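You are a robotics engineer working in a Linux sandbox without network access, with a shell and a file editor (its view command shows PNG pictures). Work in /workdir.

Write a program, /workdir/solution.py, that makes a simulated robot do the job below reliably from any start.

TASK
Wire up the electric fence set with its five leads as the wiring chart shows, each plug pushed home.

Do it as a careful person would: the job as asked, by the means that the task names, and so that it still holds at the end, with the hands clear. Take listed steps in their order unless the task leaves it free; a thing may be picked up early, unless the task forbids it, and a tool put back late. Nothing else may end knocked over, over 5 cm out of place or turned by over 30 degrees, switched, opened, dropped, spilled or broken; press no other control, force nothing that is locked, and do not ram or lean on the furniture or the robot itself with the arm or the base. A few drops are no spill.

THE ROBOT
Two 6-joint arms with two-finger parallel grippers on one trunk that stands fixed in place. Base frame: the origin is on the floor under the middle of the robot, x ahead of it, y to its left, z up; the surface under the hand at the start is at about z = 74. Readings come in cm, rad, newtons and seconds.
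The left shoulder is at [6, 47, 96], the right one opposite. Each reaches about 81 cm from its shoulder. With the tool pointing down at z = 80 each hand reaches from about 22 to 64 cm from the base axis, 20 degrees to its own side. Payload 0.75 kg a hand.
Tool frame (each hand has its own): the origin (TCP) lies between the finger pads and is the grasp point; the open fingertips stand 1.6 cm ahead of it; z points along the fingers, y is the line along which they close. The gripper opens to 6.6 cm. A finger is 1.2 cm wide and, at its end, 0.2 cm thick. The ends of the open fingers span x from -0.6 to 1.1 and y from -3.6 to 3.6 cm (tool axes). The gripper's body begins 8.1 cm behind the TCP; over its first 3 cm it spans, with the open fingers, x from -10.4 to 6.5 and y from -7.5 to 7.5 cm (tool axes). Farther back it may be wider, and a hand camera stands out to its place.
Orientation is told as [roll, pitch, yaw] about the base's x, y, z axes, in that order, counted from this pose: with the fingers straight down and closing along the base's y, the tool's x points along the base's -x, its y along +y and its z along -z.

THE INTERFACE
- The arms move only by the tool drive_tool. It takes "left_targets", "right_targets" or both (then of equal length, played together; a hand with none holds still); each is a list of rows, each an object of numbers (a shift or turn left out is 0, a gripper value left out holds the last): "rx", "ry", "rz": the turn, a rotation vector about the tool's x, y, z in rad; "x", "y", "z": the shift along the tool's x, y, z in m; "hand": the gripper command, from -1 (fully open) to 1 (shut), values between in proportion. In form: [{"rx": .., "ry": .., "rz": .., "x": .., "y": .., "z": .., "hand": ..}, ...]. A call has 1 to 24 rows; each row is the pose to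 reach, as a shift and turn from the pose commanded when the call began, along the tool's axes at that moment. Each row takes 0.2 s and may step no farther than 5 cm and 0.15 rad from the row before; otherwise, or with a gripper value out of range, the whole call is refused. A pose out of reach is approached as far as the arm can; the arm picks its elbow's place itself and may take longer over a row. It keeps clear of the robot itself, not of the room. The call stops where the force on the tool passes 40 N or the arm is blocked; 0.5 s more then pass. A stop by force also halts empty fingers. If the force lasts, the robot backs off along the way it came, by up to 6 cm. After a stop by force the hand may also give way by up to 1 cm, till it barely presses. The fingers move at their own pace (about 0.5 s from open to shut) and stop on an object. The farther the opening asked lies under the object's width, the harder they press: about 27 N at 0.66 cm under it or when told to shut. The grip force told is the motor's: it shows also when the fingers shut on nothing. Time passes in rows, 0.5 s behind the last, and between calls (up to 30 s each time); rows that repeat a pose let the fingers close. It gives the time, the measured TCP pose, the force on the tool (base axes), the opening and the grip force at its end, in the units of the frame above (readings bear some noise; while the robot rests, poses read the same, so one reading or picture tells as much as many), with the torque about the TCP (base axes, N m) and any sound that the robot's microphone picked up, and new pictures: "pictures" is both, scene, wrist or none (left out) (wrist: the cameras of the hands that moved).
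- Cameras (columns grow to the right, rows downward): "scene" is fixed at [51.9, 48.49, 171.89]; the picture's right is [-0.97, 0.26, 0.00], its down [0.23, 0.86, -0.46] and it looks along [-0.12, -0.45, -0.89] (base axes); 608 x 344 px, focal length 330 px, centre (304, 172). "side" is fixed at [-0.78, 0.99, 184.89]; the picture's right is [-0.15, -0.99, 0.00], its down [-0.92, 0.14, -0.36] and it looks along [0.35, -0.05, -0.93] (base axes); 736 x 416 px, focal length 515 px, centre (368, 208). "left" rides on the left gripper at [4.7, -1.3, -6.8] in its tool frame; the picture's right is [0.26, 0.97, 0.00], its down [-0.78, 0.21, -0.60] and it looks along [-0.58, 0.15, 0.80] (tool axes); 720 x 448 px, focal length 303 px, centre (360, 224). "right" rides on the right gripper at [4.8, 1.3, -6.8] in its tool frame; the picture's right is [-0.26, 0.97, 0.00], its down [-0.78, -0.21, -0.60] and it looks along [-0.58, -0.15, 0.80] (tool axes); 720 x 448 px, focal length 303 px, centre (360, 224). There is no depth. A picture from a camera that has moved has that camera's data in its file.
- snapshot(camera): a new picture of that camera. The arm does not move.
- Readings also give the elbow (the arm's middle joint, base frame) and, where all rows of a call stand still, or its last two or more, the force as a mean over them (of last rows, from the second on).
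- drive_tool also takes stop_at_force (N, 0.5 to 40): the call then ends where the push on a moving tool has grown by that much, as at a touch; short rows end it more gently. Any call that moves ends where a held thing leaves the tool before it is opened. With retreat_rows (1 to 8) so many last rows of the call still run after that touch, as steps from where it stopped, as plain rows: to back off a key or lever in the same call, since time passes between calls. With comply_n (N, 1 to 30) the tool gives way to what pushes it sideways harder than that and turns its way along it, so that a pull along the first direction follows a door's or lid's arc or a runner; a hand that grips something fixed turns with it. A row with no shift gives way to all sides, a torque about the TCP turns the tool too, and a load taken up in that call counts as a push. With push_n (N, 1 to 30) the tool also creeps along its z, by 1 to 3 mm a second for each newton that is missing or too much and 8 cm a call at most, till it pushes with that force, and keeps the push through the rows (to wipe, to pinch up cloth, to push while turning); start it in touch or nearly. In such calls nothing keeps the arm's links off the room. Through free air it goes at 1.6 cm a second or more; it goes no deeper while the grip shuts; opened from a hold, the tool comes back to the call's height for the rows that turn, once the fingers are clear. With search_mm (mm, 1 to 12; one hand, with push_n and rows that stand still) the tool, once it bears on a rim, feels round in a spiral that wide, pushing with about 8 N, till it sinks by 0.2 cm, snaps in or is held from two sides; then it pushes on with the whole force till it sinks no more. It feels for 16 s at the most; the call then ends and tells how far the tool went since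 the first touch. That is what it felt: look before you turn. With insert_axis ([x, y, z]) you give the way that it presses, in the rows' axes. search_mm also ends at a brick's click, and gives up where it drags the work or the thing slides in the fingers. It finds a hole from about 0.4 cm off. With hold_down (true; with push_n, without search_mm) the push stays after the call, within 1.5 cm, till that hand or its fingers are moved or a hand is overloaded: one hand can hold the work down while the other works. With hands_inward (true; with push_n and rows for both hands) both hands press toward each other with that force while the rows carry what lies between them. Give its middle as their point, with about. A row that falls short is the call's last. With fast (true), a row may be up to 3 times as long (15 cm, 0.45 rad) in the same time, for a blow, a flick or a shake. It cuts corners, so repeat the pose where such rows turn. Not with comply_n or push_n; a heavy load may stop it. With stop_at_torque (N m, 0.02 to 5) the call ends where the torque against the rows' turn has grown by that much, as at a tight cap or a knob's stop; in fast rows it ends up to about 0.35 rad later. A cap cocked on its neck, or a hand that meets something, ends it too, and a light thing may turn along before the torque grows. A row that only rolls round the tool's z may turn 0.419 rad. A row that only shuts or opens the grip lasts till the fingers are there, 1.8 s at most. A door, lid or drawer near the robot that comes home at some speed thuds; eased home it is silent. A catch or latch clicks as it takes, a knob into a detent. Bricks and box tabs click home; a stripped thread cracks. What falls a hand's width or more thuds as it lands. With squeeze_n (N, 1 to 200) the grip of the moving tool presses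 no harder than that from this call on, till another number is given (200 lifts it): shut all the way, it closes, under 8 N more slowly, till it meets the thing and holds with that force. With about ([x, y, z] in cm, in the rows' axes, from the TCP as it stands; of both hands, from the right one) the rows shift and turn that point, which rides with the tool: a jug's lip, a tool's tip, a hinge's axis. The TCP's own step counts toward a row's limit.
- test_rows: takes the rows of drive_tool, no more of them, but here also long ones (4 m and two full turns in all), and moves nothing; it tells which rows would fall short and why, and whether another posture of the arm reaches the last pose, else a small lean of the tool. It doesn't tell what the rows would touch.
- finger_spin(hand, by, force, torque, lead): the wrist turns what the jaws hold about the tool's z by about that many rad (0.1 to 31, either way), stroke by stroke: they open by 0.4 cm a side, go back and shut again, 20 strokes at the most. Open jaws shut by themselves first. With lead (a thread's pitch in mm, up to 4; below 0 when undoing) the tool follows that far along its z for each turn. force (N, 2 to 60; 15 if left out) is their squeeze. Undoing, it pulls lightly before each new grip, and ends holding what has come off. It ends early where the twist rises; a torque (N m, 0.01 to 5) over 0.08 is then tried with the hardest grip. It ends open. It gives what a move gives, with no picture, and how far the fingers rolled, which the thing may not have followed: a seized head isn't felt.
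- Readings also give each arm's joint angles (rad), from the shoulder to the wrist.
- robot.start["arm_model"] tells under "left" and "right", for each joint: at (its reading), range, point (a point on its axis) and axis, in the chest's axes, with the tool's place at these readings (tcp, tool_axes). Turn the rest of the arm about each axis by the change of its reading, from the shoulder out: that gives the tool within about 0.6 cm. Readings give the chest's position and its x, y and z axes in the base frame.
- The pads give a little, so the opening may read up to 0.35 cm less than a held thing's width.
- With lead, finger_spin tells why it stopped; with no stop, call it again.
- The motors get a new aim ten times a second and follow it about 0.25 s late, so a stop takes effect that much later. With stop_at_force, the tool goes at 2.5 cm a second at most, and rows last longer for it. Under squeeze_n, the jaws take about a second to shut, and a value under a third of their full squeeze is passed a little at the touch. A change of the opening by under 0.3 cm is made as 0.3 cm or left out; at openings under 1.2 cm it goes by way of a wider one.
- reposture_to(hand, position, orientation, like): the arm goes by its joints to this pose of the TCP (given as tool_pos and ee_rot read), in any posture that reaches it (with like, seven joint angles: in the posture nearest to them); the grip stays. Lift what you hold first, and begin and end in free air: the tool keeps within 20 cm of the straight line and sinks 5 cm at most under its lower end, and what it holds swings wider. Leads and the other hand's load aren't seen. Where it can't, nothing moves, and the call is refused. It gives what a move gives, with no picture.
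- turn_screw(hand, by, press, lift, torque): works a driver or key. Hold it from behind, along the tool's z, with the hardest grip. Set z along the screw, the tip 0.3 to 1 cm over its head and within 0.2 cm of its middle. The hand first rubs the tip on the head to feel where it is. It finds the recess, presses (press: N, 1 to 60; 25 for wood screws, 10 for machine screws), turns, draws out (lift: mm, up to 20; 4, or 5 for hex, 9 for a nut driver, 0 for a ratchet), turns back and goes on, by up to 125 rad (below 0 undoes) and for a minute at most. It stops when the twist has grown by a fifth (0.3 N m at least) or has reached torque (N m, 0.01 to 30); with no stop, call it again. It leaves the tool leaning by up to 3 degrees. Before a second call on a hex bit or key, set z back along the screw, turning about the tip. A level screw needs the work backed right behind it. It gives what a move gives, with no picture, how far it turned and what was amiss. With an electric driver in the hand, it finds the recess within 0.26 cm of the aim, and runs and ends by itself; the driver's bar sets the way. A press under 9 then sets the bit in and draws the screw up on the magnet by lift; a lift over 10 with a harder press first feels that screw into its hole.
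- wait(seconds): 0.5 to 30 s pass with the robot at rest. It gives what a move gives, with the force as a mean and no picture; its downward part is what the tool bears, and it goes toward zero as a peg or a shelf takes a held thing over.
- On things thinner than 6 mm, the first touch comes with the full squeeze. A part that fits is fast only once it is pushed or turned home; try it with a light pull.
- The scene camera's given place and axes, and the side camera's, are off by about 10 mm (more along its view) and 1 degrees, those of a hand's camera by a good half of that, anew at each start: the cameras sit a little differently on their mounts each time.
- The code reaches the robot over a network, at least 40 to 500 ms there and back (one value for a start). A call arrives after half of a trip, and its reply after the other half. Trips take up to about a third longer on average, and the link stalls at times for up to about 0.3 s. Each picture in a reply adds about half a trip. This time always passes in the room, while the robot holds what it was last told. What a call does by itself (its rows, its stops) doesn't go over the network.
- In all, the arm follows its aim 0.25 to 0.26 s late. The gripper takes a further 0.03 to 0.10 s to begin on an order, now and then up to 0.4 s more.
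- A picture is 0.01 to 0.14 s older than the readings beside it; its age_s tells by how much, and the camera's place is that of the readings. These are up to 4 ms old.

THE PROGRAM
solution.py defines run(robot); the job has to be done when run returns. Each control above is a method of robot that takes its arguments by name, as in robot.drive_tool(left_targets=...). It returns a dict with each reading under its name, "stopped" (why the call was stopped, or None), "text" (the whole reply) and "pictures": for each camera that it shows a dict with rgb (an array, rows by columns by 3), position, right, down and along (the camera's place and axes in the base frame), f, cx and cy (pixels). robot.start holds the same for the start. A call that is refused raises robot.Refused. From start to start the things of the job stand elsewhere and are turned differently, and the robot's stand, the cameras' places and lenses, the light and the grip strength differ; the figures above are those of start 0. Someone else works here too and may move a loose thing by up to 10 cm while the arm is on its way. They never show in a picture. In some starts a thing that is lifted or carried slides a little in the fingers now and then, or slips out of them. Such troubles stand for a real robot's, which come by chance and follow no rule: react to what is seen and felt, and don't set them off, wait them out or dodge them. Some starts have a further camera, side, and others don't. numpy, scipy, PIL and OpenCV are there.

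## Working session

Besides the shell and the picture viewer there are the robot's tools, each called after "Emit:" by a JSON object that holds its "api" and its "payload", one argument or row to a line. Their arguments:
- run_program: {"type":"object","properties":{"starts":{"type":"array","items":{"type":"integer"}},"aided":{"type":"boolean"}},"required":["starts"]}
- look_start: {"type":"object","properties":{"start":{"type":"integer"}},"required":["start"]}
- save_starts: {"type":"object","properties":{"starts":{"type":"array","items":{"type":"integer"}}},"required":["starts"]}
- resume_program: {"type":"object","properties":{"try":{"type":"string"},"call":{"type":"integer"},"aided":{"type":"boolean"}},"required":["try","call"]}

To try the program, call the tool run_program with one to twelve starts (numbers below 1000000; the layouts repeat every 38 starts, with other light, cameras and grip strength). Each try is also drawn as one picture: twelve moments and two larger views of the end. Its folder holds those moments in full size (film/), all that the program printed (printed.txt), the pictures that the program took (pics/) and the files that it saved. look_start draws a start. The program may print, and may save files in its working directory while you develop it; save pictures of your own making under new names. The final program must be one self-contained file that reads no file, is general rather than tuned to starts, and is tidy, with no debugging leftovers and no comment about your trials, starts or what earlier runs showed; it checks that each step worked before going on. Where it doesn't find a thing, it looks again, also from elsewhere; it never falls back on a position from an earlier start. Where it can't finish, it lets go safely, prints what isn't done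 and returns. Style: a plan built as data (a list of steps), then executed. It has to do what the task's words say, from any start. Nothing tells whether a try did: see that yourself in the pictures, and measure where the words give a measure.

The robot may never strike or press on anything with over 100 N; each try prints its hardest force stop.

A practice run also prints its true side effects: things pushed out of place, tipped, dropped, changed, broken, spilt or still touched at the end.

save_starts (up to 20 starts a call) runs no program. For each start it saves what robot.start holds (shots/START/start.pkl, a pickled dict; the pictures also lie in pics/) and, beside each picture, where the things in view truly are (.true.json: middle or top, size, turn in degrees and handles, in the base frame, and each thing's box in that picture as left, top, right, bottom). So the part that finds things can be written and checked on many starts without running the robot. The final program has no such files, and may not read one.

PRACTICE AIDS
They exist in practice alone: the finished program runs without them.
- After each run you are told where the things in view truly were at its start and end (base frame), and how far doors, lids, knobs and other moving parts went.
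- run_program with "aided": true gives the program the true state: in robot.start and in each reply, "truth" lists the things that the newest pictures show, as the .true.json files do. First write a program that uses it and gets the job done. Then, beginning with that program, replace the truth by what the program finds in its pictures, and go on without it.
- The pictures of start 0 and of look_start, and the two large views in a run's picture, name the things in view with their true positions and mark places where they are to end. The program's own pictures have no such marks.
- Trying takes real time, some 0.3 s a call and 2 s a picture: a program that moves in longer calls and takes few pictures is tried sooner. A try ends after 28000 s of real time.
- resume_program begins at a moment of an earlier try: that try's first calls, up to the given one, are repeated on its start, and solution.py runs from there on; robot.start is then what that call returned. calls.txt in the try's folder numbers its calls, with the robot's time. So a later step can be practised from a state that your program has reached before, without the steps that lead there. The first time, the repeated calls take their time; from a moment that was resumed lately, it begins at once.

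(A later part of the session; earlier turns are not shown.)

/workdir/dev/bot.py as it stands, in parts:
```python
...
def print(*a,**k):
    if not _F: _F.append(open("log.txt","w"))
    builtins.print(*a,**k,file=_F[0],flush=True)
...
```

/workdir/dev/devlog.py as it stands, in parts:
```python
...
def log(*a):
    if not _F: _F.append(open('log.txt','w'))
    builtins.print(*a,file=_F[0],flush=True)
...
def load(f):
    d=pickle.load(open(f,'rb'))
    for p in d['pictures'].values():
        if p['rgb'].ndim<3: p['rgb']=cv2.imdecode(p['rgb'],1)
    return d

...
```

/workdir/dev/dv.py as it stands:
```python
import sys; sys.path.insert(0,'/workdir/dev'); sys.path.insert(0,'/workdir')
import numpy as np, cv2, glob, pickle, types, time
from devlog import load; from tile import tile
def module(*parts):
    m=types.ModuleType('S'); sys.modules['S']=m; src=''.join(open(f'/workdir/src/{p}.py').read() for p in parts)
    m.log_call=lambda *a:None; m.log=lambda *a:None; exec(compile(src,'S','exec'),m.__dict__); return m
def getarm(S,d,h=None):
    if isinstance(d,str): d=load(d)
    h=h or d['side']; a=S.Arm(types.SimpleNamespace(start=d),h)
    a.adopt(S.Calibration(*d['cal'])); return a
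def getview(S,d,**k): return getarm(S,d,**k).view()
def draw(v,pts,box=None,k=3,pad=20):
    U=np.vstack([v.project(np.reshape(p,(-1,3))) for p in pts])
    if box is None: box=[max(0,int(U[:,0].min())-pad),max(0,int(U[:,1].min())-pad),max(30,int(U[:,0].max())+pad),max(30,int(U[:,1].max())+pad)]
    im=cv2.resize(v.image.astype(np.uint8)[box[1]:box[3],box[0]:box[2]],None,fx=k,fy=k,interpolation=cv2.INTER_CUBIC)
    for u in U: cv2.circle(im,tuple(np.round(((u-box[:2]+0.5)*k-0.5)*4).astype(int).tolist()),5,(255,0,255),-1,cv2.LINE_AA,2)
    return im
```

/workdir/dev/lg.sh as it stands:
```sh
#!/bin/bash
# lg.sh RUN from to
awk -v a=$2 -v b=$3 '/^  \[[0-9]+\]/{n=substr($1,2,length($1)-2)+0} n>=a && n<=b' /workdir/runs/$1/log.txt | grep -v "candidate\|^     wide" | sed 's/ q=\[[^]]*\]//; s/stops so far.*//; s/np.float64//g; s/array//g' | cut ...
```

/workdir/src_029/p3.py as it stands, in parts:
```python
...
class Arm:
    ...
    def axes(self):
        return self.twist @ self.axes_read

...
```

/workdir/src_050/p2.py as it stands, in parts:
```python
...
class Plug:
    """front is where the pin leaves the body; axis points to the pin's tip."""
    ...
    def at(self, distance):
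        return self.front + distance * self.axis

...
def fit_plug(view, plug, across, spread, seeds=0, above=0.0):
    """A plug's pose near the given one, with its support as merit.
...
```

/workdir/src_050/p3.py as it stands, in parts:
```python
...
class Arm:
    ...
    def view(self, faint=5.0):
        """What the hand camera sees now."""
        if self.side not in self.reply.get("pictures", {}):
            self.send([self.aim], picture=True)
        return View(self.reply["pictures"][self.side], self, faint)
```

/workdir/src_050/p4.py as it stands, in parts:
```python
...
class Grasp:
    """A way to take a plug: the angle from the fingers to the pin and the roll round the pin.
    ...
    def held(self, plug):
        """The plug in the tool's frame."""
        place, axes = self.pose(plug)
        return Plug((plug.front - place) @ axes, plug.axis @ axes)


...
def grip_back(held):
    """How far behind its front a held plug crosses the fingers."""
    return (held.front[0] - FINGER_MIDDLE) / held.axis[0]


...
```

View /workdir/dev/t.png

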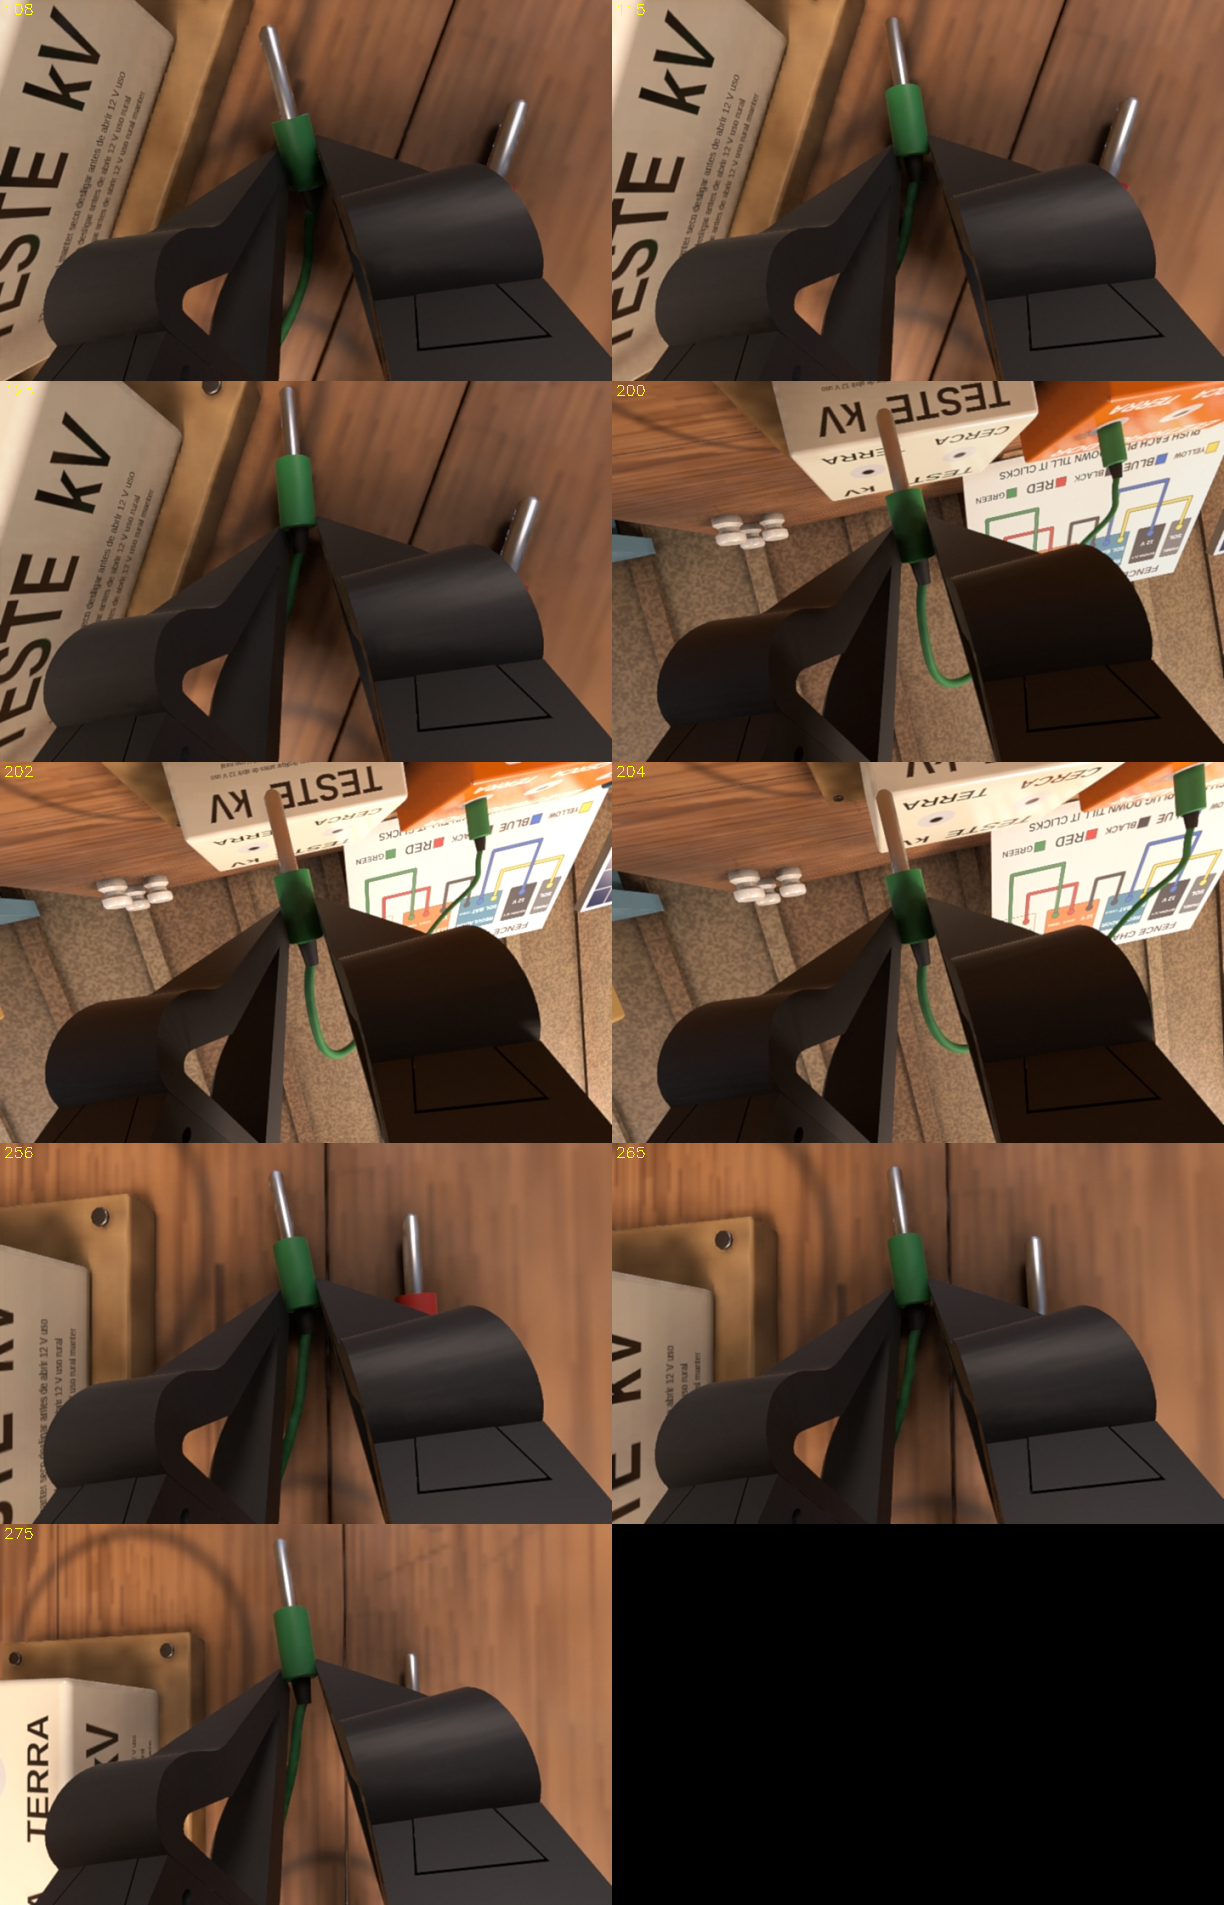

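```bash
cd /workdir; dev/lg.sh 050_start11 655 880 170 | grep -v "^     push\|   miss" | grep -v "^  \[.*w=[0-9.]* *$" | cut -c1-170; grep "^  \[875\]" runs/050_start11/log.txt | cut -c100-400
```

```text
   sunk, miss [ 0.3  -0.21 -0.29] up 0.42 Fz 9.9
  [657] t=1049 r n=1 p=[ 49.27 -40.78  75.43] e=[-0.01  0.02 -0.01] F=[ 1 -1  3] w=1.33 PIC  
   held [ 1.48 -0.02  1.43] back 1.37 depth 0.83 angle 63.8 skew -1.5 tip [ 4.16 -0.09  2.75] 0.50
  [660] t=1053 r n=1 p=[ 48.79 -40.85  78.42] e=[ 0.05  0.03 -0.6 ] F=[ 5  3 -4] w=1.25 PIC  
   held [ 1.44 -0.05  1.54] back 1.30 depth 1.00 angle 65.7 skew -1.2 tip [ 4.16 -0.11  2.77] 0.55
  [664] t=1062 r n=1 p=[ 55.91 -37.17  86.41] e=[-0.03 -0.09  0.64] F=[-3 -1  2] w=1.28 PIC  
   held [ 1.47 -0.05  1.48] back 1.33 depth 0.94 angle 66.1 skew -1.2 tip [ 4.2  -0.11  2.69] 0.63
   ring [ 60.11 -42.45  80.18] moved [-0.86 -1.3  -0.04] 0.03
  [666] t=1064 r n=1 p=[ 54.1  -36.44  86.13] e=[ 0.04 -0.03 -0.71] F=[ 4  2 -4] w=1.28 PIC  
   held [ 1.59 -0.02  1.29] back 1.41 depth 0.85 angle 71.9 skew -0.5 tip [ 4.44 -0.04  2.21] 0.69
   ring [ 60.1  -42.52  80.1 ] moved [-0.88 -1.37 -0.12] 0.00
  [668] t=1067 r n=1 p=[ 54.81 -42.05  86.17] e=[0.39 0.24 1.01] F=[1 0 2] w=1.28 PIC  
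   held [ 1.59 -0.01  1.29] back 1.41 depth 0.86 angle 72.2 skew -0.4 tip [ 4.43 -0.04  2.2 ] 0.66
   ring [ 60.34 -41.8   80.26] moved [-0.63 -0.66  0.04] 0.01
  [670] t=1071 r n=1 p=[ 57.7  -37.51  86.86] e=[-0.01 -0.18  0.76] F=[-4 -1  3] w=1.28 PIC  
   held [ 1.59 -0.01  1.29] back 1.40 depth 0.87 angle 72.4 skew -0.3 tip [ 4.44 -0.03  2.19] 0.66
   ring [ 59.63 -42.16  80.56] moved [-1.34 -1.01  0.34] 0.04
  [672] t=1073 r n=1 p=[ 58.3  -39.03  85.95] e=[-0.07  0.11  0.63] F=[-4 -1  2] w=1.28 PIC  
   held [ 1.59 -0.01  1.29] back 1.40 depth 0.87 angle 72.7 skew -0.2 tip [ 4.44 -0.03  2.18] 0.67
   ring [ 60.8  -41.6   80.24] moved [-0.17 -0.46  0.02] 0.13
  [674] t=1075 r n=1 p=[ 56.91 -38.22  85.73] e=[ 0.08 -0.05 -0.74] F=[ 4  2 -6] w=1.28 PIC  
   held [ 1.58 -0.02  1.29] back 1.40 depth 0.87 angle 72.5 skew -0.2 tip [ 4.44 -0.03  2.19] 0.69
   ring [ 60.87 -41.43  80.35] moved [-0.1  -0.29  0.13] 0.12
  [676] t=1078 r n=1 p=[ 57.27 -41.56  85.77] e=[ 0.05  0.11 -0.63] F=[ 3  2 -4] w=1.28 PIC  
   held [ 1.59 -0.01  1.28] back 1.40 depth 0.86 angle 72.4 skew -0.2 tip [ 4.44 -0.02  2.19] 0.65
   ring [ 60.8  -41.7   80.04] moved [-0.17 -0.55 -0.18] 0.00
spot [ 52.47 -44.51  74.69] [ 0.5  -0.87  0.  ] cost 4.3
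   sunk, miss [ 0.38 -0.08 -0.26] up 0.44 Fz 12.5
Could not plug in the red lead's second end: the socket does not show.
  [690] t=1102 r n=19 p=[ 44.3  -33.69 104.18] e=[ 0.08  0.29 -0.82] F=[ 0  1 -3] w=1.33 PIC  
found red [(([ 49.38, -45.07,  74.42]), ([-0.52, -0.85, -0.01]), (0.98))] expected [([ 49.83, -43.43,  74.56])]
   truth [('red', [60.0, -25.0, 80.5], -91.0, 0), ('red', [47.9, -46.2, 74.7], 147.0, 90)]
plug in red TESTE CERCA right [ 49.38 -45.07  74.42]
  [691] t=1106 r n=10 p=[ 51.31 -52.27  86.27] e=[-0.14  0.19  0.25] F=[-6  2  1] w=1.33 PIC  
   size up [ 49.86 -44.81  74.74] [-0.52 -0.85  0.05] -> [-0.53 -0.85  0.02] planes 0.83
   sized [ 49.87 -44.76  74.69] [-0.53 -0.85  0.02] 0.60
   truth [('red', [60.0, -25.0, 80.5], -91.0, 0), ('red', [47.9, -46.2, 74.7], 147.0, 90)]
grasp [80.  0.] cost 3.4
  [692] t=1110 r n=10 p=[ 50.44 -43.78  80.69] e=[-0.16 -0.18 -0.65] F=[ 8  2 -2] w=2.81 PIC  
   refind [ 49.86 -44.92  74.69] [-0.55 -0.84 -0.  ] moved [-0.01 -0.16  0.  ] 1.05 1
  [693] t=1111 r n=4 p=[ 50.05 -44.59  77.67] e=[0.47 0.01 1.09] F=[2 1 3] w=2.81 PIC  
   refind [ 49.91 -44.94  74.69] [-0.55 -0.83  0.  ] moved [ 0.04 -0.03  0.  ] 0.94 1
   sunk, miss [-0.02 -0.16 -0.02] up 0.02 Fz 11.1
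  [702] t=1121 r n=1 p=[ 50.16 -44.45  79.09] e=[-0.48 -0.09 -0.95] F=[ 1  0 -3] w=1.25 PIC  
   held [ 1.69 -0.02  1.11] back 1.45 depth 1.01 angle 86.0 skew -0.1 tip [ 4.68 -0.03  1.32] 0.58
spot [ 49.47 -44.45  74.69] [ 0.17 -0.98  0.  ] cost 2.4
   sunk, miss [ 0.37 -0.1  -0.28] up 0.44 Fz 10.3
  [714] t=1135 r n=1 p=[ 49.19 -42.24  75.44] e=[ 0.  0. -0.] F=[1 0 2] w=1.33 PIC  
   held [1.71 0.   1.38] back 1.56 depth 0.83 angle 69.5 skew 0.0 tip [4.51 0.   2.42] 0.56
   sunk, miss [ 0.13 -0.07 -0.28] up 0.30 Fz 11.8
  [723] t=1146 r n=1 p=[ 49.39 -42.27  75.53] e=[0.03 0.01 0.02] F=[ 0  0 -1] w=1.33 PIC  
   held [2.04 0.02 2.61] back 2.32 depth 1.14 angle 50.7 skew -0.1 tip [4.36 0.02 4.51] 0.54
   sunk, miss [ 0.16 -0.1  -0.12] up 0.19 Fz 12.3
  [734] t=1157 r n=1 p=[ 49.7  -43.22  75.42] e=[ 0.01 -0.02  0.01] F=[ 1 -1  1] w=1.36 PIC  
   held [1.78 0.07 1.8 ] back 1.89 depth 0.69 angle 54.1 skew -0.3 tip [4.2  0.06 3.55] 0.29
  [737] t=1161 r n=1 p=[ 49.41 -43.28  78.71] e=[ 0.05  0.02 -0.61] F=[ 6  2 -4] w=1.28 PIC  
   held [ 2.38 -0.06  2.58] back 2.48 depth 1.31 angle 59.3 skew -0.9 tip [ 4.95 -0.11  4.11] 0.69
spot [ 52.47 -43.28  74.69] [ 0.5  -0.87  0.  ] cost 2.6
   sunk, miss [ 0.31 -0.11 -0.34] up 0.46 Fz 11.9
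  [746] t=1171 r n=1 p=[ 51.42 -41.22  75.47] e=[-0.    0.02 -0.01] F=[0 2 6] w=1.33 PIC  
   held [ 2.42 -0.01  2.35] back 2.60 depth 0.91 angle 56.4 skew -1.3 tip [ 4.91 -0.08  4.01] 0.61
   sunk, miss [ 0.17  0.07 -0.27] up 0.32 Fz 12.1
  [753] t=1180 r n=1 p=[ 52.05 -42.31  75.51] e=[ 0.09 -0.04  0.01] F=[0 1 0] w=1.33 PIC  
   held [1.13 0.   1.72] back 1.30 depth 0.76 angle 42.3 skew -2.3 tip [ 3.14 -0.11  3.93] 0.22
   sunk, miss [ 0.1  -0.23 -0.24] up 0.25 Fz 9.6
  [760] t=1188 r n=4 p=[ 52.19 -42.04  75.49] e=[0.01 0.02 0.02] F=[-1 -1  0] w=0.64  stopped in row 1 (right hand): the held thing left the tool; the commanded pose is n
  [762] t=1190 r n=1 p=[ 52.2  -42.03  75.5 ] e=[0.01 0.01 0.01] F=[-1  0  0] w=0.64 PIC  
   held [ 0.71 -0.    2.  ] back 0.52 depth 1.76 angle 61.8 skew 2.0 tip [3.34 0.1  3.41] 0.23
   sunk, miss [ 0.15 -0.14 -0.21] up 0.26 Fz 9.7
  [772] t=1202 r n=1 p=[ 51.64 -41.21  78.32] e=[ 0.05 -0.01 -0.65] F=[ 5  1 -4] w=0.2 PIC  
   held [ 1.22 -0.04  1.32] back 1.25 depth 0.53 angle 51.0 skew -2.6 tip [ 3.54 -0.18  3.19] 0.21
Could not plug in the red lead's second end: the red plug does not sit well in the fingers.
  [776] t=1210 r n=19 p=[ 44.46 -33.96 104.2 ] e=[ 0.24  0.02 -0.81] F=[ 0  0 -4] w=1.3 PIC  
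found red [(([ 51.57, -46.75,  73.59]), ([-0.54, -0.79,  0.3 ]), (0.92))] expected [([ 49.38, -45.07,  74.42])]
   truth [('red', [60.0, -25.0, 80.5], -91.0, 0), ('red', [50.0, -47.6, 74.7], 155.0, 90)]
plug in red TESTE CERCA right [ 51.57 -46.75  73.59]
  [777] t=1214 r n=10 p=[ 53.21 -56.03  84.06] e=[-0.13  0.1   0.31] F=[-8  4  2] w=1.3 PIC  
   size up [ 51.73 -46.34  74.92] [-0.42 -0.91  0.06] -> [-0.44 -0.9  -0.02] planes 0.77
   sized [ 51.75 -46.05  74.69] [-0.44 -0.9  -0.02] 0.60
   truth [('red', [60.0, -25.0, 80.5], -91.0, 0), ('red', [50.0, -47.6, 74.7], 155.0, 90)]
grasp [90. 10.] cost 4.3
  [778] t=1219 r n=13 p=[ 50.93 -45.37  80.79] e=[-0.24 -0.04 -0.71] F=[ 7  0 -2] w=2.81 PIC  
   refind [ 51.87 -46.36  74.69] [-0.44 -0.9  -0.02] moved [ 0.12 -0.32  0.  ] 0.98 1
  [779] t=1221 r n=4 p=[ 51.78 -45.83  77.81] e=[0.19 0.11 0.76] F=[-5  1  2] w=2.81 PIC  
   refind [ 51.92 -46.35  74.69] [-0.44 -0.9  -0.01] moved [0.05 0.01 0.  ] 0.93 1
   sunk, miss [ 0.05 -0.12 -0.07] up 0.07 Fz 17.2
  [792] t=1234 r n=1 p=[ 52.11 -46.03  79.35] e=[-0.53 -0.02 -0.99] F=[ 0  0 -4] w=1.28 PIC  
   held [ 1.7  -0.01  1.12] back 1.46 depth 1.25 angle 95.2 skew 0.5 tip [4.68 0.02 0.85] 0.48
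spot [ 52.47 -46.03  74.69] [ 0.5  -0.87  0.  ] cost 2.5
   sunk, miss [ 0.4   0.03 -0.3 ] up 0.49 Fz 11.5
  [802] t=1246 r n=1 p=[ 51.29 -44.    75.5 ] e=[-0.05  0.14 -0.01] F=[ 0 -2  4] w=1.33 PIC  
   held [ 1.55 -0.04  2.4 ] back 1.33 depth 2.10 angle 77.0 skew -0.1 tip [ 4.46 -0.04  3.08] 0.60
   sunk, miss [ 0.09  0.02 -0.32] up 0.30 Fz 12.3
  [808] t=1253 r n=1 p=[ 51.25 -43.68  75.49] e=[ 0.15  0.1  -0.  ] F=[ 0 -2  6] w=1.51 PIC  
   held [1.68 0.1  2.88] back 1.77 depth 1.83 angle 53.9 skew 0.6 tip [4.1  0.13 4.64] 0.44
   sunk, miss [-0.01 -0.27 -0.38] up 0.29 Fz 10.6
  [815] t=1261 r n=1 p=[ 51.63 -43.67  75.52] e=[ 0.05 -0.04  0.03] F=[ 0 -1  0] w=1.39 PIC  
   held [1.93 0.05 3.07] back 2.08 depth 1.83 angle 53.7 skew 0.9 tip [4.34 0.09 4.84] 0.45
   sunk, miss [ 0.28 -0.19 -0.12] up 0.26 Fz 11.9
  [827] t=1275 r n=1 p=[ 51.81 -44.28  78.69] e=[ 0.05  0.03 -0.62] F=[ 3  1 -4] w=1.28 PIC  
   held [2.21 0.08 2.43] back 2.49 depth 0.90 angle 52.1 skew 2.0 tip [4.57 0.18 4.26] 0.65
spot [ 49.47 -44.28  74.69] [ 0.17 -0.98  0.  ] cost 2.5
   sunk, miss [ 0.22 -0.05 -0.36] up 0.42 Fz 9.7
  [836] t=1285 r n=1 p=[ 49.12 -41.94  75.44] e=[ 0.01 -0.   -0.  ] F=[-4  0  5] w=1.33 PIC  
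   held [2.08 0.02 3.09] back 2.21 depth 1.85 angle 55.7 skew 0.9 tip [4.55 0.07 4.78] 0.54
   sunk, miss [ 0.22 -0.2  -0.19] up 0.28 Fz 10.7
  [843] t=1293 r n=1 p=[ 49.39 -42.73  75.41] e=[-0.08  0.02 -0.02] F=[ 1 -1  3] w=1.39 PIC  
   held [1.43 0.05 2.78] back 1.30 depth 2.23 angle 65.1 skew -0.8 tip [4.14 0.01 4.04] 0.32
   sunk, miss [ 0.17 -0.07 -0.31] up 0.35 Fz 11.5
  [850] t=1301 r n=1 p=[ 49.48 -42.52  75.44] e=[ 0.04  0.02 -0.03] F=[1 2 4] w=1.36 PIC  
   held [2.03 0.06 1.96] back 2.58 depth 0.10 angle 43.8 skew -0.4 tip [4.1  0.04 4.12] 0.34
   sunk, miss [ 0.31 -0.04 -0.15] up 0.31 Fz 12.8
  [859] t=1312 r n=1 p=[ 49.98 -43.71  78.84] e=[ 0.06  0.   -0.61] F=[ 6  2 -5] w=1.28 PIC  
   held [1.76 0.02 2.17] back 1.77 depth 1.25 angle 58.7 skew 0.0 tip [4.32 0.02 3.72] 0.32
  [862] t=1321 r n=1 p=[ 55.5  -37.89  87.32] e=[-0.08 -0.1   0.6 ] F=[-4 -1  2] w=1.28 PIC  
   held [2.3  0.12 3.04] back 2.79 depth 1.14 angle 47.3 skew 2.4 tip [4.5  0.25 5.06] 0.64
spot [ 52.47 -40.7   74.69] [ 0.5  -0.87  0.  ] cost 4.3
   sunk, miss [ 0.54 -0.21 -0.77] up 0.94 Fz 10.4
Could not plug in the red lead's second end: the plug has shifted in the fingers.
  [875] t=1344 r n=19 p=[ 32.47  -7.74 104.31] e=[-0.15 -0.14  0.51] F=[-5 -7 -5] w=1.13 PIC  heard: thud
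found black [(([34.18,  6.16, 74.33]), ([-0.12,  0.99, -0.02]), (0.83)), (([ 37.82, -20.11,  74.63]), ([ 0.14, -0.99, -0.01]), (0.79))] expected [([34.62,  6.04, 74.33]),
   truth [('bla', [33.2, 6.8, 74.7], -172.0, 90), ('bla', [37.3, -21.3, 74.7], -172.0, 90)]
plug in black REGULADOR CARGA right [34.18  6.16 74.33]
  [876] t=1350 r n=9 p=[27.03  1.47 85.53] e=[0.54 0.39 1.02] F=[1 1 3] w=1.13 PIC  
   size up [34.77  6.33 74.41] [-0.13  0.99 -0.  ] -> [-0.12  0.99 -0.01] planes 0.82
   sized [34.49  6.22 74.69] [-0.12  0.99 -0.01] 0.62
   truth [('bla', [33.2, 6.8, 74.7], -172.0, 90), ('bla', [37.3, -21.3, 74.7], -172.0, 90)]
grasp [55.  0.] cost 0.6
  [877] t=1357 r n=19 p=[34.65  3.32 79.95] e=[-0.23  0.11  0.85] F=[-3 -2  1] w=2.84 PIC  
   refind [34.27  6.58 74.69] [-0.14  0.99  0.01] moved [-0.22  0.36  0.  ] 0.94 1
  [878] t=1359 r n=4 p=[34.22  5.67 77.25] e=[-0.05  0.    0.78] F=[-4 -5  2] w=2.84 PIC  
   refind [34.26  6.5  74.69] [-0.15  0.99  0.02] moved [-0.01 -0.08  0.  ] 1.05 1
46 0.97 0.03 1.76 0.7 ] PIC  heard: thud
```

```bash
cd /workdir; dev/lg.sh 050_start11 862 876 150; cd dev; cat lev.py; python lev.py '050_*' | cut -c1-220
```

```text
  [862] t=1321 r n=1 p=[ 55.5  -37.89  87.32] e=[-0.08 -0.1   0.6 ] F=[-4 -1  2] w=1.28 PIC  
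   held [2.3  0.12 3.04] back 2.79 depth 1.14 angle 47.3 skew 2.4 tip [4.5  0.25 5.06] 0.64
  [863] t=1322 r n=1 p=[ 55.51 -37.88  87.32] e=[ 0.01  0.   -0.  ] F=[ 1  0 -1] w=1.28   
  [864] t=1323 r n=4 p=[ 55.45 -37.7   90.88] e=[-0.34  0.02 -1.09] F=[ 0 -1 -5] w=1.28   
spot [ 52.47 -40.7   74.69] [ 0.5  -0.87  0.  ] cost 4.3
  [865] t=1329 r n=24 p=[ 50.48 -36.81  78.85] e=[ 0.27 -0.04  0.57] F=[-4 -2  2] w=1.28   
  [866] t=1330 r n=1 p=[ 50.27 -36.78  78.35] e=[ 0.28 -0.06  0.56] F=[-5 -4  2] w=1.28   
  [867] t=1331 r n=2 p=[ 50.26 -36.82  78.26] e=[0.06 0.15 0.56] F=[-3 -2  2] w=1.33   
  [868] t=1333 r n=5 p=[ 51.49 -38.73  76.54] e=[0.13 0.07 0.79] F=[-4 -2  3] w=1.33   
  [869] t=1334 r n=2 p=[ 51.49 -38.81  76.1 ] e=[ 0.19 -0.28  1.15] F=[-4 -3  8] w=1.33   
  [870] t=1334 r n=1 p=[ 51.48 -38.64  76.01] e=[0.64 0.23 1.09] F=[3 1 9] w=1.36   
  [871] t=1335 r n=1 p=[ 51.46 -38.53  75.96] e=[0.64 0.25 1.13] F=[ 3  2 10] w=1.33   
   sunk, miss [ 0.54 -0.21 -0.77] up 0.94 Fz 10.4
  [872] t=1336 r n=1 p=[ 51.44 -38.47  75.89] e=[-0.02  0.06 -0.07] F=[3 2 6] w=1.33   
  [873] t=1338 r n=3 p=[ 51.23 -38.41  75.73] e=[-0.23  0.12 -0.23] F=[0 1 1] w=2.81   
  [874] t=1339 r n=4 p=[ 49.73 -36.95  79.08] e=[-0.42 -0.24 -1.61] F=[ 5  2 -4] w=2.84   
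Could not plug in the red lead's second end: the plug has shifted in the fingers.
  [875] t=1344 r n=19 p=[ 32.47  -7.74 104.31] e=[-0.15 -0.14  0.51] F=[-5 -7 -5] w=1.13 PIC  heard: thud
found black [(([34.18,  6.16, 74.33]), ([-0.12,  0.99, -0.02]), (0.83)), (([ 37.82, -20.11,  74.63]), ([ 0.14, -0.99, -0.01]), (0.79))] expected [([34
   truth [('bla', [33.2, 6.8, 74.7], -172.0, 90), ('bla', [37.3, -21.3, 74.7], -172.0, 90)]
plug in black REGULADOR CARGA right [34.18  6.16 74.33]
  [876] t=1350 r n=9 p=[27.03  1.47 85.53] e=[0.54 0.39 1.02] F=[1 1 3] w=1.13 PIC  
   size up [34.77  6.33 74.41] [-0.13  0.99 -0.  ] -> [-0.12  0.99 -0.01] planes 0.82
   sized [34.49  6.22 74.69] [-0.12  0.99 -0.01] 0.62
   truth [('bla', [33.2, 6.8, 74.7], -172.0, 90), ('bla', [37.3, -21.3, 74.7], -172.0, 90)]
grasp [55.  0.] cost 0.6
import glob,re,sys
for run in sorted(glob.glob(f'../runs/{sys.argv[1]}')):
    st=0;n=0
    for l in open(run+'/log.txt'):
        m=re.match(r'  \[(\d+)\]',l)
        if m: n=int(m[1])
        if l.startswith('plug in'): col=l.split()[2][:3]+l.split('[')[0].split()[-1][0]; st=0
        if l.startswith('   held'):
            h='b%s d%s a%s'%re.search(r'back (\S+) depth (\S+) angle (\S+)',l).groups()
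            if st==2: print(run[12:],n,col,before,'->',h,sunk); st=0
            before=h
        if l.startswith('spot'): st=1; spot=l
        if l.startswith('   sunk') and st==1: st=2; sunk=l[l.index('up'):].strip()
start1 87 yell b1.16 d1.75 a60.3 -> b1.13 d1.92 a51.4 up 0.79 Fz 9.8
start1 106 yell b1.17 d1.34 a43.2 -> b1.16 d1.33 a57.6 up 0.40 Fz 9.6
start1 135 yell b1.55 d1.16 a83.9 -> b1.66 d1.00 a64.7 up 0.36 Fz 10.8
start1 259 grer b1.02 d1.14 a86.8 -> b1.10 d1.04 a57.7 up 0.40 Fz 10.5
start1 378 redr b1.44 d1.08 a82.4 -> b1.52 d0.98 a65.2 up 0.43 Fz 11.4
start1 521 blul b1.35 d1.08 a84.6 -> b1.41 d1.01 a65.0 up 0.37 Fz 11.7
start1 634 blar b1.95 d1.10 a59.2 -> b1.96 d1.03 a57.3 up 0.49 Fz 13.1
start10 92 yell b1.47 d1.33 a85.5 -> b1.66 d1.04 a54.9 up 0.46 Fz 11.1
start10 215 redr b1.46 d1.17 a81.2 -> b1.56 d1.01 a66.4 up 0.49 Fz 10.6
start10 342 grer b1.43 d1.19 a85.3 -> b1.53 d1.01 a63.5 up 0.42 Fz 10.9
start10 468 blul b1.55 d1.15 a75.9 -> b1.73 d0.84 a60.1 up 0.47 Fz 11.0
start11 108 grer b1.55 d0.99 a93.2 -> b1.56 d0.95 a71.3 up 0.50 Fz 10.8
start11 146 grer b2.44 d1.38 a55.1 -> b2.58 d1.19 a55.2 up 0.45 Fz 13.2
start11 194 grer b1.40 d1.39 a82.3 -> b1.59 d1.06 a58.5 up 0.50 Fz 9.8
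start11 249 grer b1.30 d1.08 a84.3 -> b1.27 d1.20 a75.1 up 0.47 Fz 13.4
start11 313 yell b1.30 d1.19 a77.7 -> b1.41 d0.98 a60.8 up 0.41 Fz 13.0
start11 509 blur b1.24 d0.95 a99.7 -> b1.37 d0.77 a69.0 up 0.39 Fz 11.5
start11 657 redr b1.36 d0.93 a85.1 -> b1.37 d0.83 a63.8 up 0.42 Fz 9.9
start11 714 redr b1.45 d1.01 a86.0 -> b1.56 d0.83 a69.5 up 0.44 Fz 10.3
start11 746 redr b2.48 d1.31 a59.3 -> b2.60 d0.91 a56.4 up 0.46 Fz 11.9
start11 802 redr b1.46 d1.25 a95.2 -> b1.33 d2.10 a77.0 up 0.49 Fz 11.5
start11 836 redr b2.49 d0.90 a52.1 -> b2.21 d1.85 a55.7 up 0.42 Fz 9.7
start11 1075 redr b1.45 d1.35 a80.7 -> b1.67 d0.98 a58.6 up 0.43 Fz 11.8
start13 202 blur b1.50 d1.09 a75.1 -> b1.55 d1.01 a67.3 up 0.49 Fz 9.8
start13 319 redr b1.41 d1.12 a85.3 -> b1.53 d0.90 a64.5 up 0.47 Fz 11.5
start13 550 yell b1.40 d1.15 a78.6 -> b1.50 d0.95 a65.2 up 0.42 Fz 10.3
start16 97 grer b1.94 d1.14 a61.1 -> b1.94 d1.17 a62.0 up 0.49 Fz 10.9
start16 144 grer b1.38 d1.21 a80.6 -> b1.49 d1.01 a65.4 up 0.50 Fz 11.8
start16 265 yell b1.37 d1.10 a69.9 -> b1.44 d0.94 a60.4 up 0.35 Fz 12.6
start16 388 redr b1.35 d1.08 a85.0 -> b1.44 d0.94 a67.0 up 0.48 Fz 12.3
start16 633 blur b1.53 d1.07 a66.6 -> b1.54 d1.05 a62.1 up 0.36 Fz 13.6
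start2 37 grer b1.31 d1.24 a93.6 -> b1.45 d1.01 a59.3 up 0.39 Fz 10.2
start2 108 grer b1.33 d1.40 a83.4 -> b1.52 d1.11 a55.3 up 0.42 Fz 12.6
start2 180 yell b0.91 d1.56 a48.9 -> b1.08 d1.29 a50.2 up 0.52 Fz 10.6
start2 247 yell b1.91 d0.97 a118.2 -> b2.21 d0.63 a75.1 up 0.35 Fz 13.7
start2 381 blul b1.31 d1.16 a84.5 -> b1.41 d1.02 a61.4 up 0.33 Fz 11.0
start2 499 blar b1.44 d0.88 a81.4 -> b1.50 d0.86 a67.6 up 0.56 Fz 10.7
start2 607 redr b1.36 d1.22 a86.9 -> b1.55 d0.98 a62.3 up 0.42 Fz 12.1
start25 90 yell b1.33 d1.30 a84.4 -> b1.47 d1.07 a56.5 up 0.35 Fz 12.7
start25 204 redr b1.83 d1.07 a117.9 -> b1.90 d0.89 a69.7 up 0.49 Fz 15.0
start25 336 grer b1.47 d1.03 a83.9 -> b1.55 d0.91 a66.1 up 0.54 Fz 13.7
start25 572 blul b1.17 d1.60 a84.4 -> b1.50 d1.20 a49.4 up 0.38 Fz 10.5
start31 100 grer b1.64 d1.10 a78.0 -> b1.70 d0.97 a66.2 up 0.41 Fz 15.2
start31 241 blul b1.20 d1.75 a61.0 -> b1.25 d1.61 a51.9 up 0.72 Fz 10.5
start31 379 yell b1.46 d1.21 a98.8 -> b1.68 d0.94 a65.7 up 0.41 Fz 10.0
start31 496 redr b1.39 d1.19 a86.9 -> b1.53 d0.91 a62.2 up 0.42 Fz 11.2
start33 95 yell b1.31 d1.64 a61.7 -> b1.55 d1.56 a51.5 up 0.39 Fz 11.2
start33 214 redr b1.64 d1.09 a68.5 -> b1.70 d0.92 a61.1 up 0.43 Fz 9.9
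start33 329 blar b1.50 d1.15 a79.4 -> b1.63 d0.95 a58.6 up 0.43 Fz 10.5
start33 449 grer b2.50 d0.69 a62.7 -> b2.55 d0.61 a54.2 up 0.45 Fz 10.6
start33 480 grer b2.23 d0.86 a46.3 -> b2.22 d0.86 a46.8 up 0.45 Fz 9.6
start33 646 blul b1.41 d1.19 a79.7 -> b1.47 d1.04 a58.6 up 0.36 Fz 12.5
start5 211 yell b1.42 d1.19 a81.9 -> b1.54 d0.98 a63.1 up 0.32 Fz 12.4
start5 333 blul b1.84 d0.98 a60.5 -> b1.84 d0.98 a59.7 up 0.30 Fz 11.3
start5 448 redr b1.62 d1.16 a67.5 -> b1.76 d0.94 a61.9 up 0.38 Fz 11.5
start7 90 yell b1.39 d1.36 a77.3 -> b1.61 d1.03 a62.4 up 0.55 Fz 10.1
start7 210 grer b1.36 d1.32 a84.1 -> b1.54 d1.07 a58.2 up 0.25 Fz 12.7
start7 322 blur b1.40 d1.05 a101.5 -> b1.47 d0.89 a67.7 up 0.34 Fz 11.7
start7 445 redr b1.47 d1.19 a84.7 -> b1.55 d1.10 a68.5 up 0.40 Fz 10.2
start7 595 blar b1.46 d1.14 a80.8 -> b1.52 d1.10 a64.3 up 0.28 Fz 11.8
start8 90 grer b1.35 d0.99 a87.0 -> b1.44 d0.83 a69.9 up 0.44 Fz 11.3
start8 129 grer b1.73 d0.90 a42.2 -> b1.61 d1.18 a55.3 up 0.44 Fz 12.7
start8 176 grer b1.40 d1.27 a86.2 -> b1.54 d0.99 a63.4 up 0.46 Fz 12.2
start8 295 yell b1.31 d1.04 a84.3 -> b1.38 d0.95 a64.8 up 0.45 Fz 9.8
start8 425 redr b1.30 d1.20 a82.9 -> b1.44 d0.94 a61.7 up 0.42 Fz 12.4
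start8 541 blul b1.28 d1.12 a80.3 -> b1.33 d1.02 a61.2 up 0.44 Fz 12.7
```

```bash
cd /workdir/dev; cat > hv.py <<'EOF'
# see_held on recorded first looks, with different spreads
from dv import *
import re
S=module('p1','p2','p3','p4','p5'); norm=S.norm
out=[]
for run in sorted(r for g in sys.argv[1].split() for r in glob.glob('../runs/'+g))[int(sys.argv[2])::2]:
    n=0; ang=55
    for l in open(run+'/log.txt'):
        m=re.match(r'  \[(\d+)\].* p=\[([^]]*)\].*w=([\d.]+)',l)
        if m: n=int(m[1]); z=float(m[2].split()[2]); w=float(m[3])
        if l.startswith('plug in'): col=l.split()[2]
        if l.startswith('grasp'): ang=float(l[7:].split()[0]); kind='pick'
        if l.startswith('spot'): ang=51; kind='level'
        if l.startswith('     wide'): kind=None
        if l.startswith('   held') and kind and z<83 and w>1:
            d=load(f'{run}/d/{n:04d}.pkl'); a=getarm(S,d); v=a.view()
            h=S.Grasp(np.radians(ang)).held(S.Plug(np.zeros(3),S.X_AXIS)); g=S.Plug(a.place+a.axes@h.front,a.axes@h.axis); ac=np.cross(a.axes[:,1],g.axis); R=[]
            for sp,k in (((0.3,0.3,0.05,0.15,0.02),2),((0.55,0.3,0.05,0.15,0.02),3)):
                s=S.fit_plug(v,g,ac,sp,k); p=S.Plug((s.front-a.place)@a.axes,s.axis@a.axes,s.merit); b=S.grip_back(p)
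                R.append((b,p.at(-b)[2],np.degrees(np.arctan2(p.axis[0],p.axis[2])),p.merit))
            out.append((run[8:],n,col,kind,z>77,np.array(R)))
pickle.dump(out,open(f'hv{sys.argv[2]}.pkl','wb'))
EOF
export OMP_NUM_THREADS=1; time (python hv.py '050_* 049_*' 0 & python hv.py '050_* 049_*' 1; wait); python - <<'EOF'
import pickle,numpy as np
np.set_printoptions(precision=2,suppress=True)
o=pickle.load(open('hv0.pkl','rb'))+pickle.load(open('hv1.pkl','rb'))
print(len(o))
for c in ('yellow','blue','black','red','green'):
    for up in (0,1):
        M=np.array([x[5][:,3] for x in o if x[2]==c and x[4]==up]); print(c,up,len(M),np.percentile(M,(0,5,25,50),axis=0).T.ravel())
for x in o:
    R=x[5]
    if abs(R[0]-R[1])[:2].max()>0.3 or R[1,3]<0.38: print(*x[:5],R[0],R[1])
EOF
```

```text
568
yellow 0 31 [0.62 0.66 0.74 0.76 0.62 0.65 0.74 0.77]
yellow 1 77 [0.38 0.57 0.68 0.75 0.54 0.58 0.69 0.76]
blue 0 28 [0.67 0.67 0.7  0.73 0.66 0.67 0.7  0.73]
blue 1 70 [0.47 0.56 0.67 0.76 0.47 0.57 0.67 0.75]
black 0 13 [0.51 0.52 0.56 0.62 0.52 0.55 0.6  0.62]
black 1 58 [0.47 0.52 0.64 0.7  0.45 0.52 0.64 0.71]
red 0 51 [0.22 0.31 0.54 0.57 0.33 0.44 0.54 0.61]
red 1 96 [0.28 0.42 0.6  0.7  0.48 0.54 0.63 0.7 ]
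green 0 50 [0.25 0.29 0.49 0.58 0.3  0.39 0.51 0.6 ]
green 1 94 [0.27 0.38 0.61 0.66 0.37 0.53 0.61 0.66]
049_start14 342 green level True [ 1.6   1.57 54.91  0.28] [ 2.78  1.82 43.06  0.42]
049_start25 308 red level True [ 1.81  1.19 47.45  0.32] [ 2.69  1.25 50.87  0.66]
049_start31 115 yellow level True [ 2.03  1.56 51.28  0.75] [ 1.92  1.93 52.97  0.8 ]
049_start31 131 yellow level True [ 1.82  1.09 47.95  0.41] [ 2.58  1.65 57.55  0.76]
049_start31 303 green level False [ 2.42  1.18 51.36  0.55] [ 2.26  1.71 55.89  0.58]
049_start44 363 red level True [ 2.45  1.8  57.14  0.54] [ 2.57  1.39 52.99  0.66]
049_start44 405 red level True [ 2.4   1.16 49.8   0.59] [ 2.3   1.5  51.32  0.63]
049_start44 418 red level True [ 1.83  1.17 52.87  0.28] [ 2.67  1.82 48.61  0.48]
049_start44 476 red level True [ 2.62  1.23 50.79  0.66] [ 2.46  1.82 53.    0.72]
049_start44 577 green level False [ 1.98  1.03 55.52  0.29] [ 0.05  1.66 49.37  0.38]
049_start44 678 green level False [ 2.26  1.94 57.31  0.51] [ 2.48  1.2  51.46  0.67]
049_start44 830 red level True [ 1.76  1.26 53.3   0.29] [ 2.76  1.24 52.19  0.66]
049_start44 925 green level True [ 0.14  1.94 62.35  0.35] [-0.11  2.14 76.36  0.37]
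049_start44 933 green level False [ 0.44  1.49 60.74  0.29] [ 0.58  1.24 64.81  0.3 ]
050_start11 115 green level False [ 2.06  0.7  42.53  0.31] [ 2.42  2.01 54.6   0.58]
050_start11 125 green level False [ 2.29  0.91 45.12  0.27] [ 2.72  2.31 54.89  0.41]
050_start11 256 green level False [ 2.23  1.22 51.95  0.46] [ 2.02  1.95 55.14  0.5 ]
050_start11 275 green level True [ 1.48  1.58 57.59  0.27] [ 2.6   1.48 53.23  0.61]
050_start11 723 red level False [ 2.32  1.14 50.67  0.54] [ 2.09  1.98 53.97  0.61]
050_start11 734 red level False [ 1.89  0.69 54.09  0.29] [ 2.75  1.19 45.69  0.52]
050_start11 753 red level False [ 1.3   0.76 42.27  0.22] [ 3.02  1.29 52.54  0.33]
050_start11 843 red level False [ 1.3   2.23 65.08  0.32] [ 2.61  2.05 46.81  0.43]
050_start11 850 red level False [ 2.58  0.1  43.78  0.34] [ 2.49  2.17 59.04  0.43]
050_start11 859 red level True [ 1.77  1.25 58.72  0.32] [ 2.43  2.23 61.93  0.5 ]
050_start16 104 green level False [ 1.66  1.29 45.03  0.3 ] [ 2.41  1.91 51.21  0.5 ]
050_start16 107 green level True [ 1.48  1.5  54.4   0.28] [ 2.78  1.1  41.29  0.54]
050_start25 210 red level False [ 2.34  0.97 50.17  0.6 ] [ 2.18  1.53 51.72  0.64]
050_start33 471 green level True [ 2.23  0.86 46.31  0.69] [ 2.02  1.51 48.48  0.73]
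050_start33 506 green level True [-0.03  1.36 52.86  0.43] [ 2.53  1.63 59.9   0.66]
049_start28 114 yellow level True [ 1.88  1.24 40.54  0.38] [ 2.6   1.83 54.13  0.72]
049_start42 608 red level False [ 2.43  1.15 50.42  0.57] [ 2.3   1.53 52.04  0.63]
049_start42 668 red level True [ 2.05  1.05 41.31  0.34] [ 3.    1.07 42.68  0.61]
049_start50 222 red level False [ 2.52  0.64 46.08  0.3 ] [ 3.03  1.51 54.11  0.66]
050_start8 100 green level False [ 1.6   1.9  58.46  0.25] [ 2.83  1.71 52.23  0.38]
real	3m6.540s
user	5m18.429s
sys	0m6.799s
```

```bash
cd /workdir/dev; cat > lv2.py <<'EOF'
import glob,re,sys
for run in sorted(glob.glob(f'../runs/{sys.argv[1]}')):
    seq=None;n=0
    def flush(end):
        if seq and sum(s.startswith('|') for s in seq)>=1 and (len([s for s in seq if s[0]=='b'])>3 or end!='ok'): print(run[12:],n0,col,' '.join(seq),'=>',end)
    for l in open(run+'/log.txt'):
        m=re.match(r'  \[(\d+)\]',l)
        if m: n=int(m[1])
        if l.startswith('plug in'): col=l.split()[2][:3]; seq=[]; n0=n; up=False
        if l.startswith('     wide'): up=True
        if l.startswith('   held') and not up: seq.append('b%s/d%s/a%s'%tuple(x[:4].rstrip('.') for x in re.search(r'back (\S+) depth (\S+) angle (\d+)',l).groups()))
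        if l.startswith('spot') and not up: seq.append('|')
        if 'is home' in l: flush('ok'); seq=None
        if l.startswith('Could not'): flush(l.split(':')[-1].strip()); seq=None
EOF
python lv2.py '050_*'; grep -h -A1 "^     wide" ../runs/050_*/log.txt | grep "^   held" | awk '{print $NF}' | sort -n | head -12 | tr '\n' ' '
```

```text
start1 69 yel b1.16/d1.75/a60 | b1.13/d1.92/a51 b1.16/d1.30/a53 b1.17/d1.34/a43 | b1.16/d1.33/a57 b1.24/d1.16/a43 => the plug has shifted in the fingers.
start11 87 gre b1.55/d0.99/a93 | b1.56/d0.95/a71 b2.06/d0.70/a42 b2.29/d0.91/a45 b2.44/d1.38/a55 | b2.58/d1.19/a55 b3.41/d-0.7/a26 b3.72/d-0.9/a28 b2.77/d-0.0/a32 => the green plug does not sit well in the fingers.
start11 172 gre b1.40/d1.39/a82 | b1.59/d1.06/a58 b1.56/d1.14/a59 => the socket does not show.
start11 227 gre b1.30/d1.08/a84 | b1.27/d1.20/a75 b2.23/d1.22/a51 b2.16/d1.86/a59 b1.48/d1.58/a57 => the plug has shifted in the fingers.
start11 485 blu b1.24/d0.95/a99 | b1.37/d0.77/a69 b1.89/d1.76/a54 b1.95/d1.67/a53 b1.89/d1.35/a52 => ok
start11 636 red b1.36/d0.93/a85 | b1.37/d0.83/a63 b1.30/d1.00/a65 => the socket does not show.
start11 690 red b1.45/d1.01/a86 | b1.56/d0.83/a69 b2.32/d1.14/a50 b1.89/d0.69/a54 b2.48/d1.31/a59 | b2.60/d0.91/a56 b1.30/d0.76/a42 b0.52/d1.76/a61 b1.25/d0.53/a51 => the red plug does not sit well in the fingers.
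start11 776 red b1.46/d1.25/a95 | b1.33/d2.10/a77 b1.77/d1.83/a53 b2.08/d1.83/a53 b2.49/d0.90/a52 | b2.21/d1.85/a55 b1.30/d2.23/a65 b2.58/d0.10/a43 b1.77/d1.25/a58 => the plug has shifted in the fingers.
start16 76 gre b1.94/d1.14/a61 | b1.94/d1.17/a62 b1.66/d1.29/a45 b1.48/d1.50/a54 => the plug has shifted in the fingers.
start2 225 yel b1.91/d0.97/a118 | b2.21/d0.63/a75 b1.65/d1.39/a51 b1.66/d1.37/a51 => ok
start25 184 red b1.83/d1.07/a117 | b1.90/d0.89/a69 b2.34/d0.97/a50 b1.68/d1.14/a50 b1.61/d1.35/a51 => ok
start33 428 gre b2.50/d0.69/a62 | b2.55/d0.61/a54 b2.72/d0.91/a53 b2.38/d1.58/a60 b2.23/d0.86/a46 | b2.22/d0.86/a46 b2.22/d1.33/a53 b2.20/d1.47/a52 b-0.0/d1.36/a52 | => the green plug does not sit well in the fingers.
start8 69 gre b1.35/d0.99/a87 | b1.44/d0.83/a69 b1.60/d1.90/a58 b2.66/d0.84/a51 b1.73/d0.90/a42 | b1.61/d1.18/a55 b1.55/d1.35/a55 b1.69/d1.04/a52 b1.58/d1.29/a58 => the green plug does not sit well in the fingers.
0.17 0.53 0.53 0.54 0.55 0.57 0.58 0.58 0.58 0.58 0.59 0.59 
```

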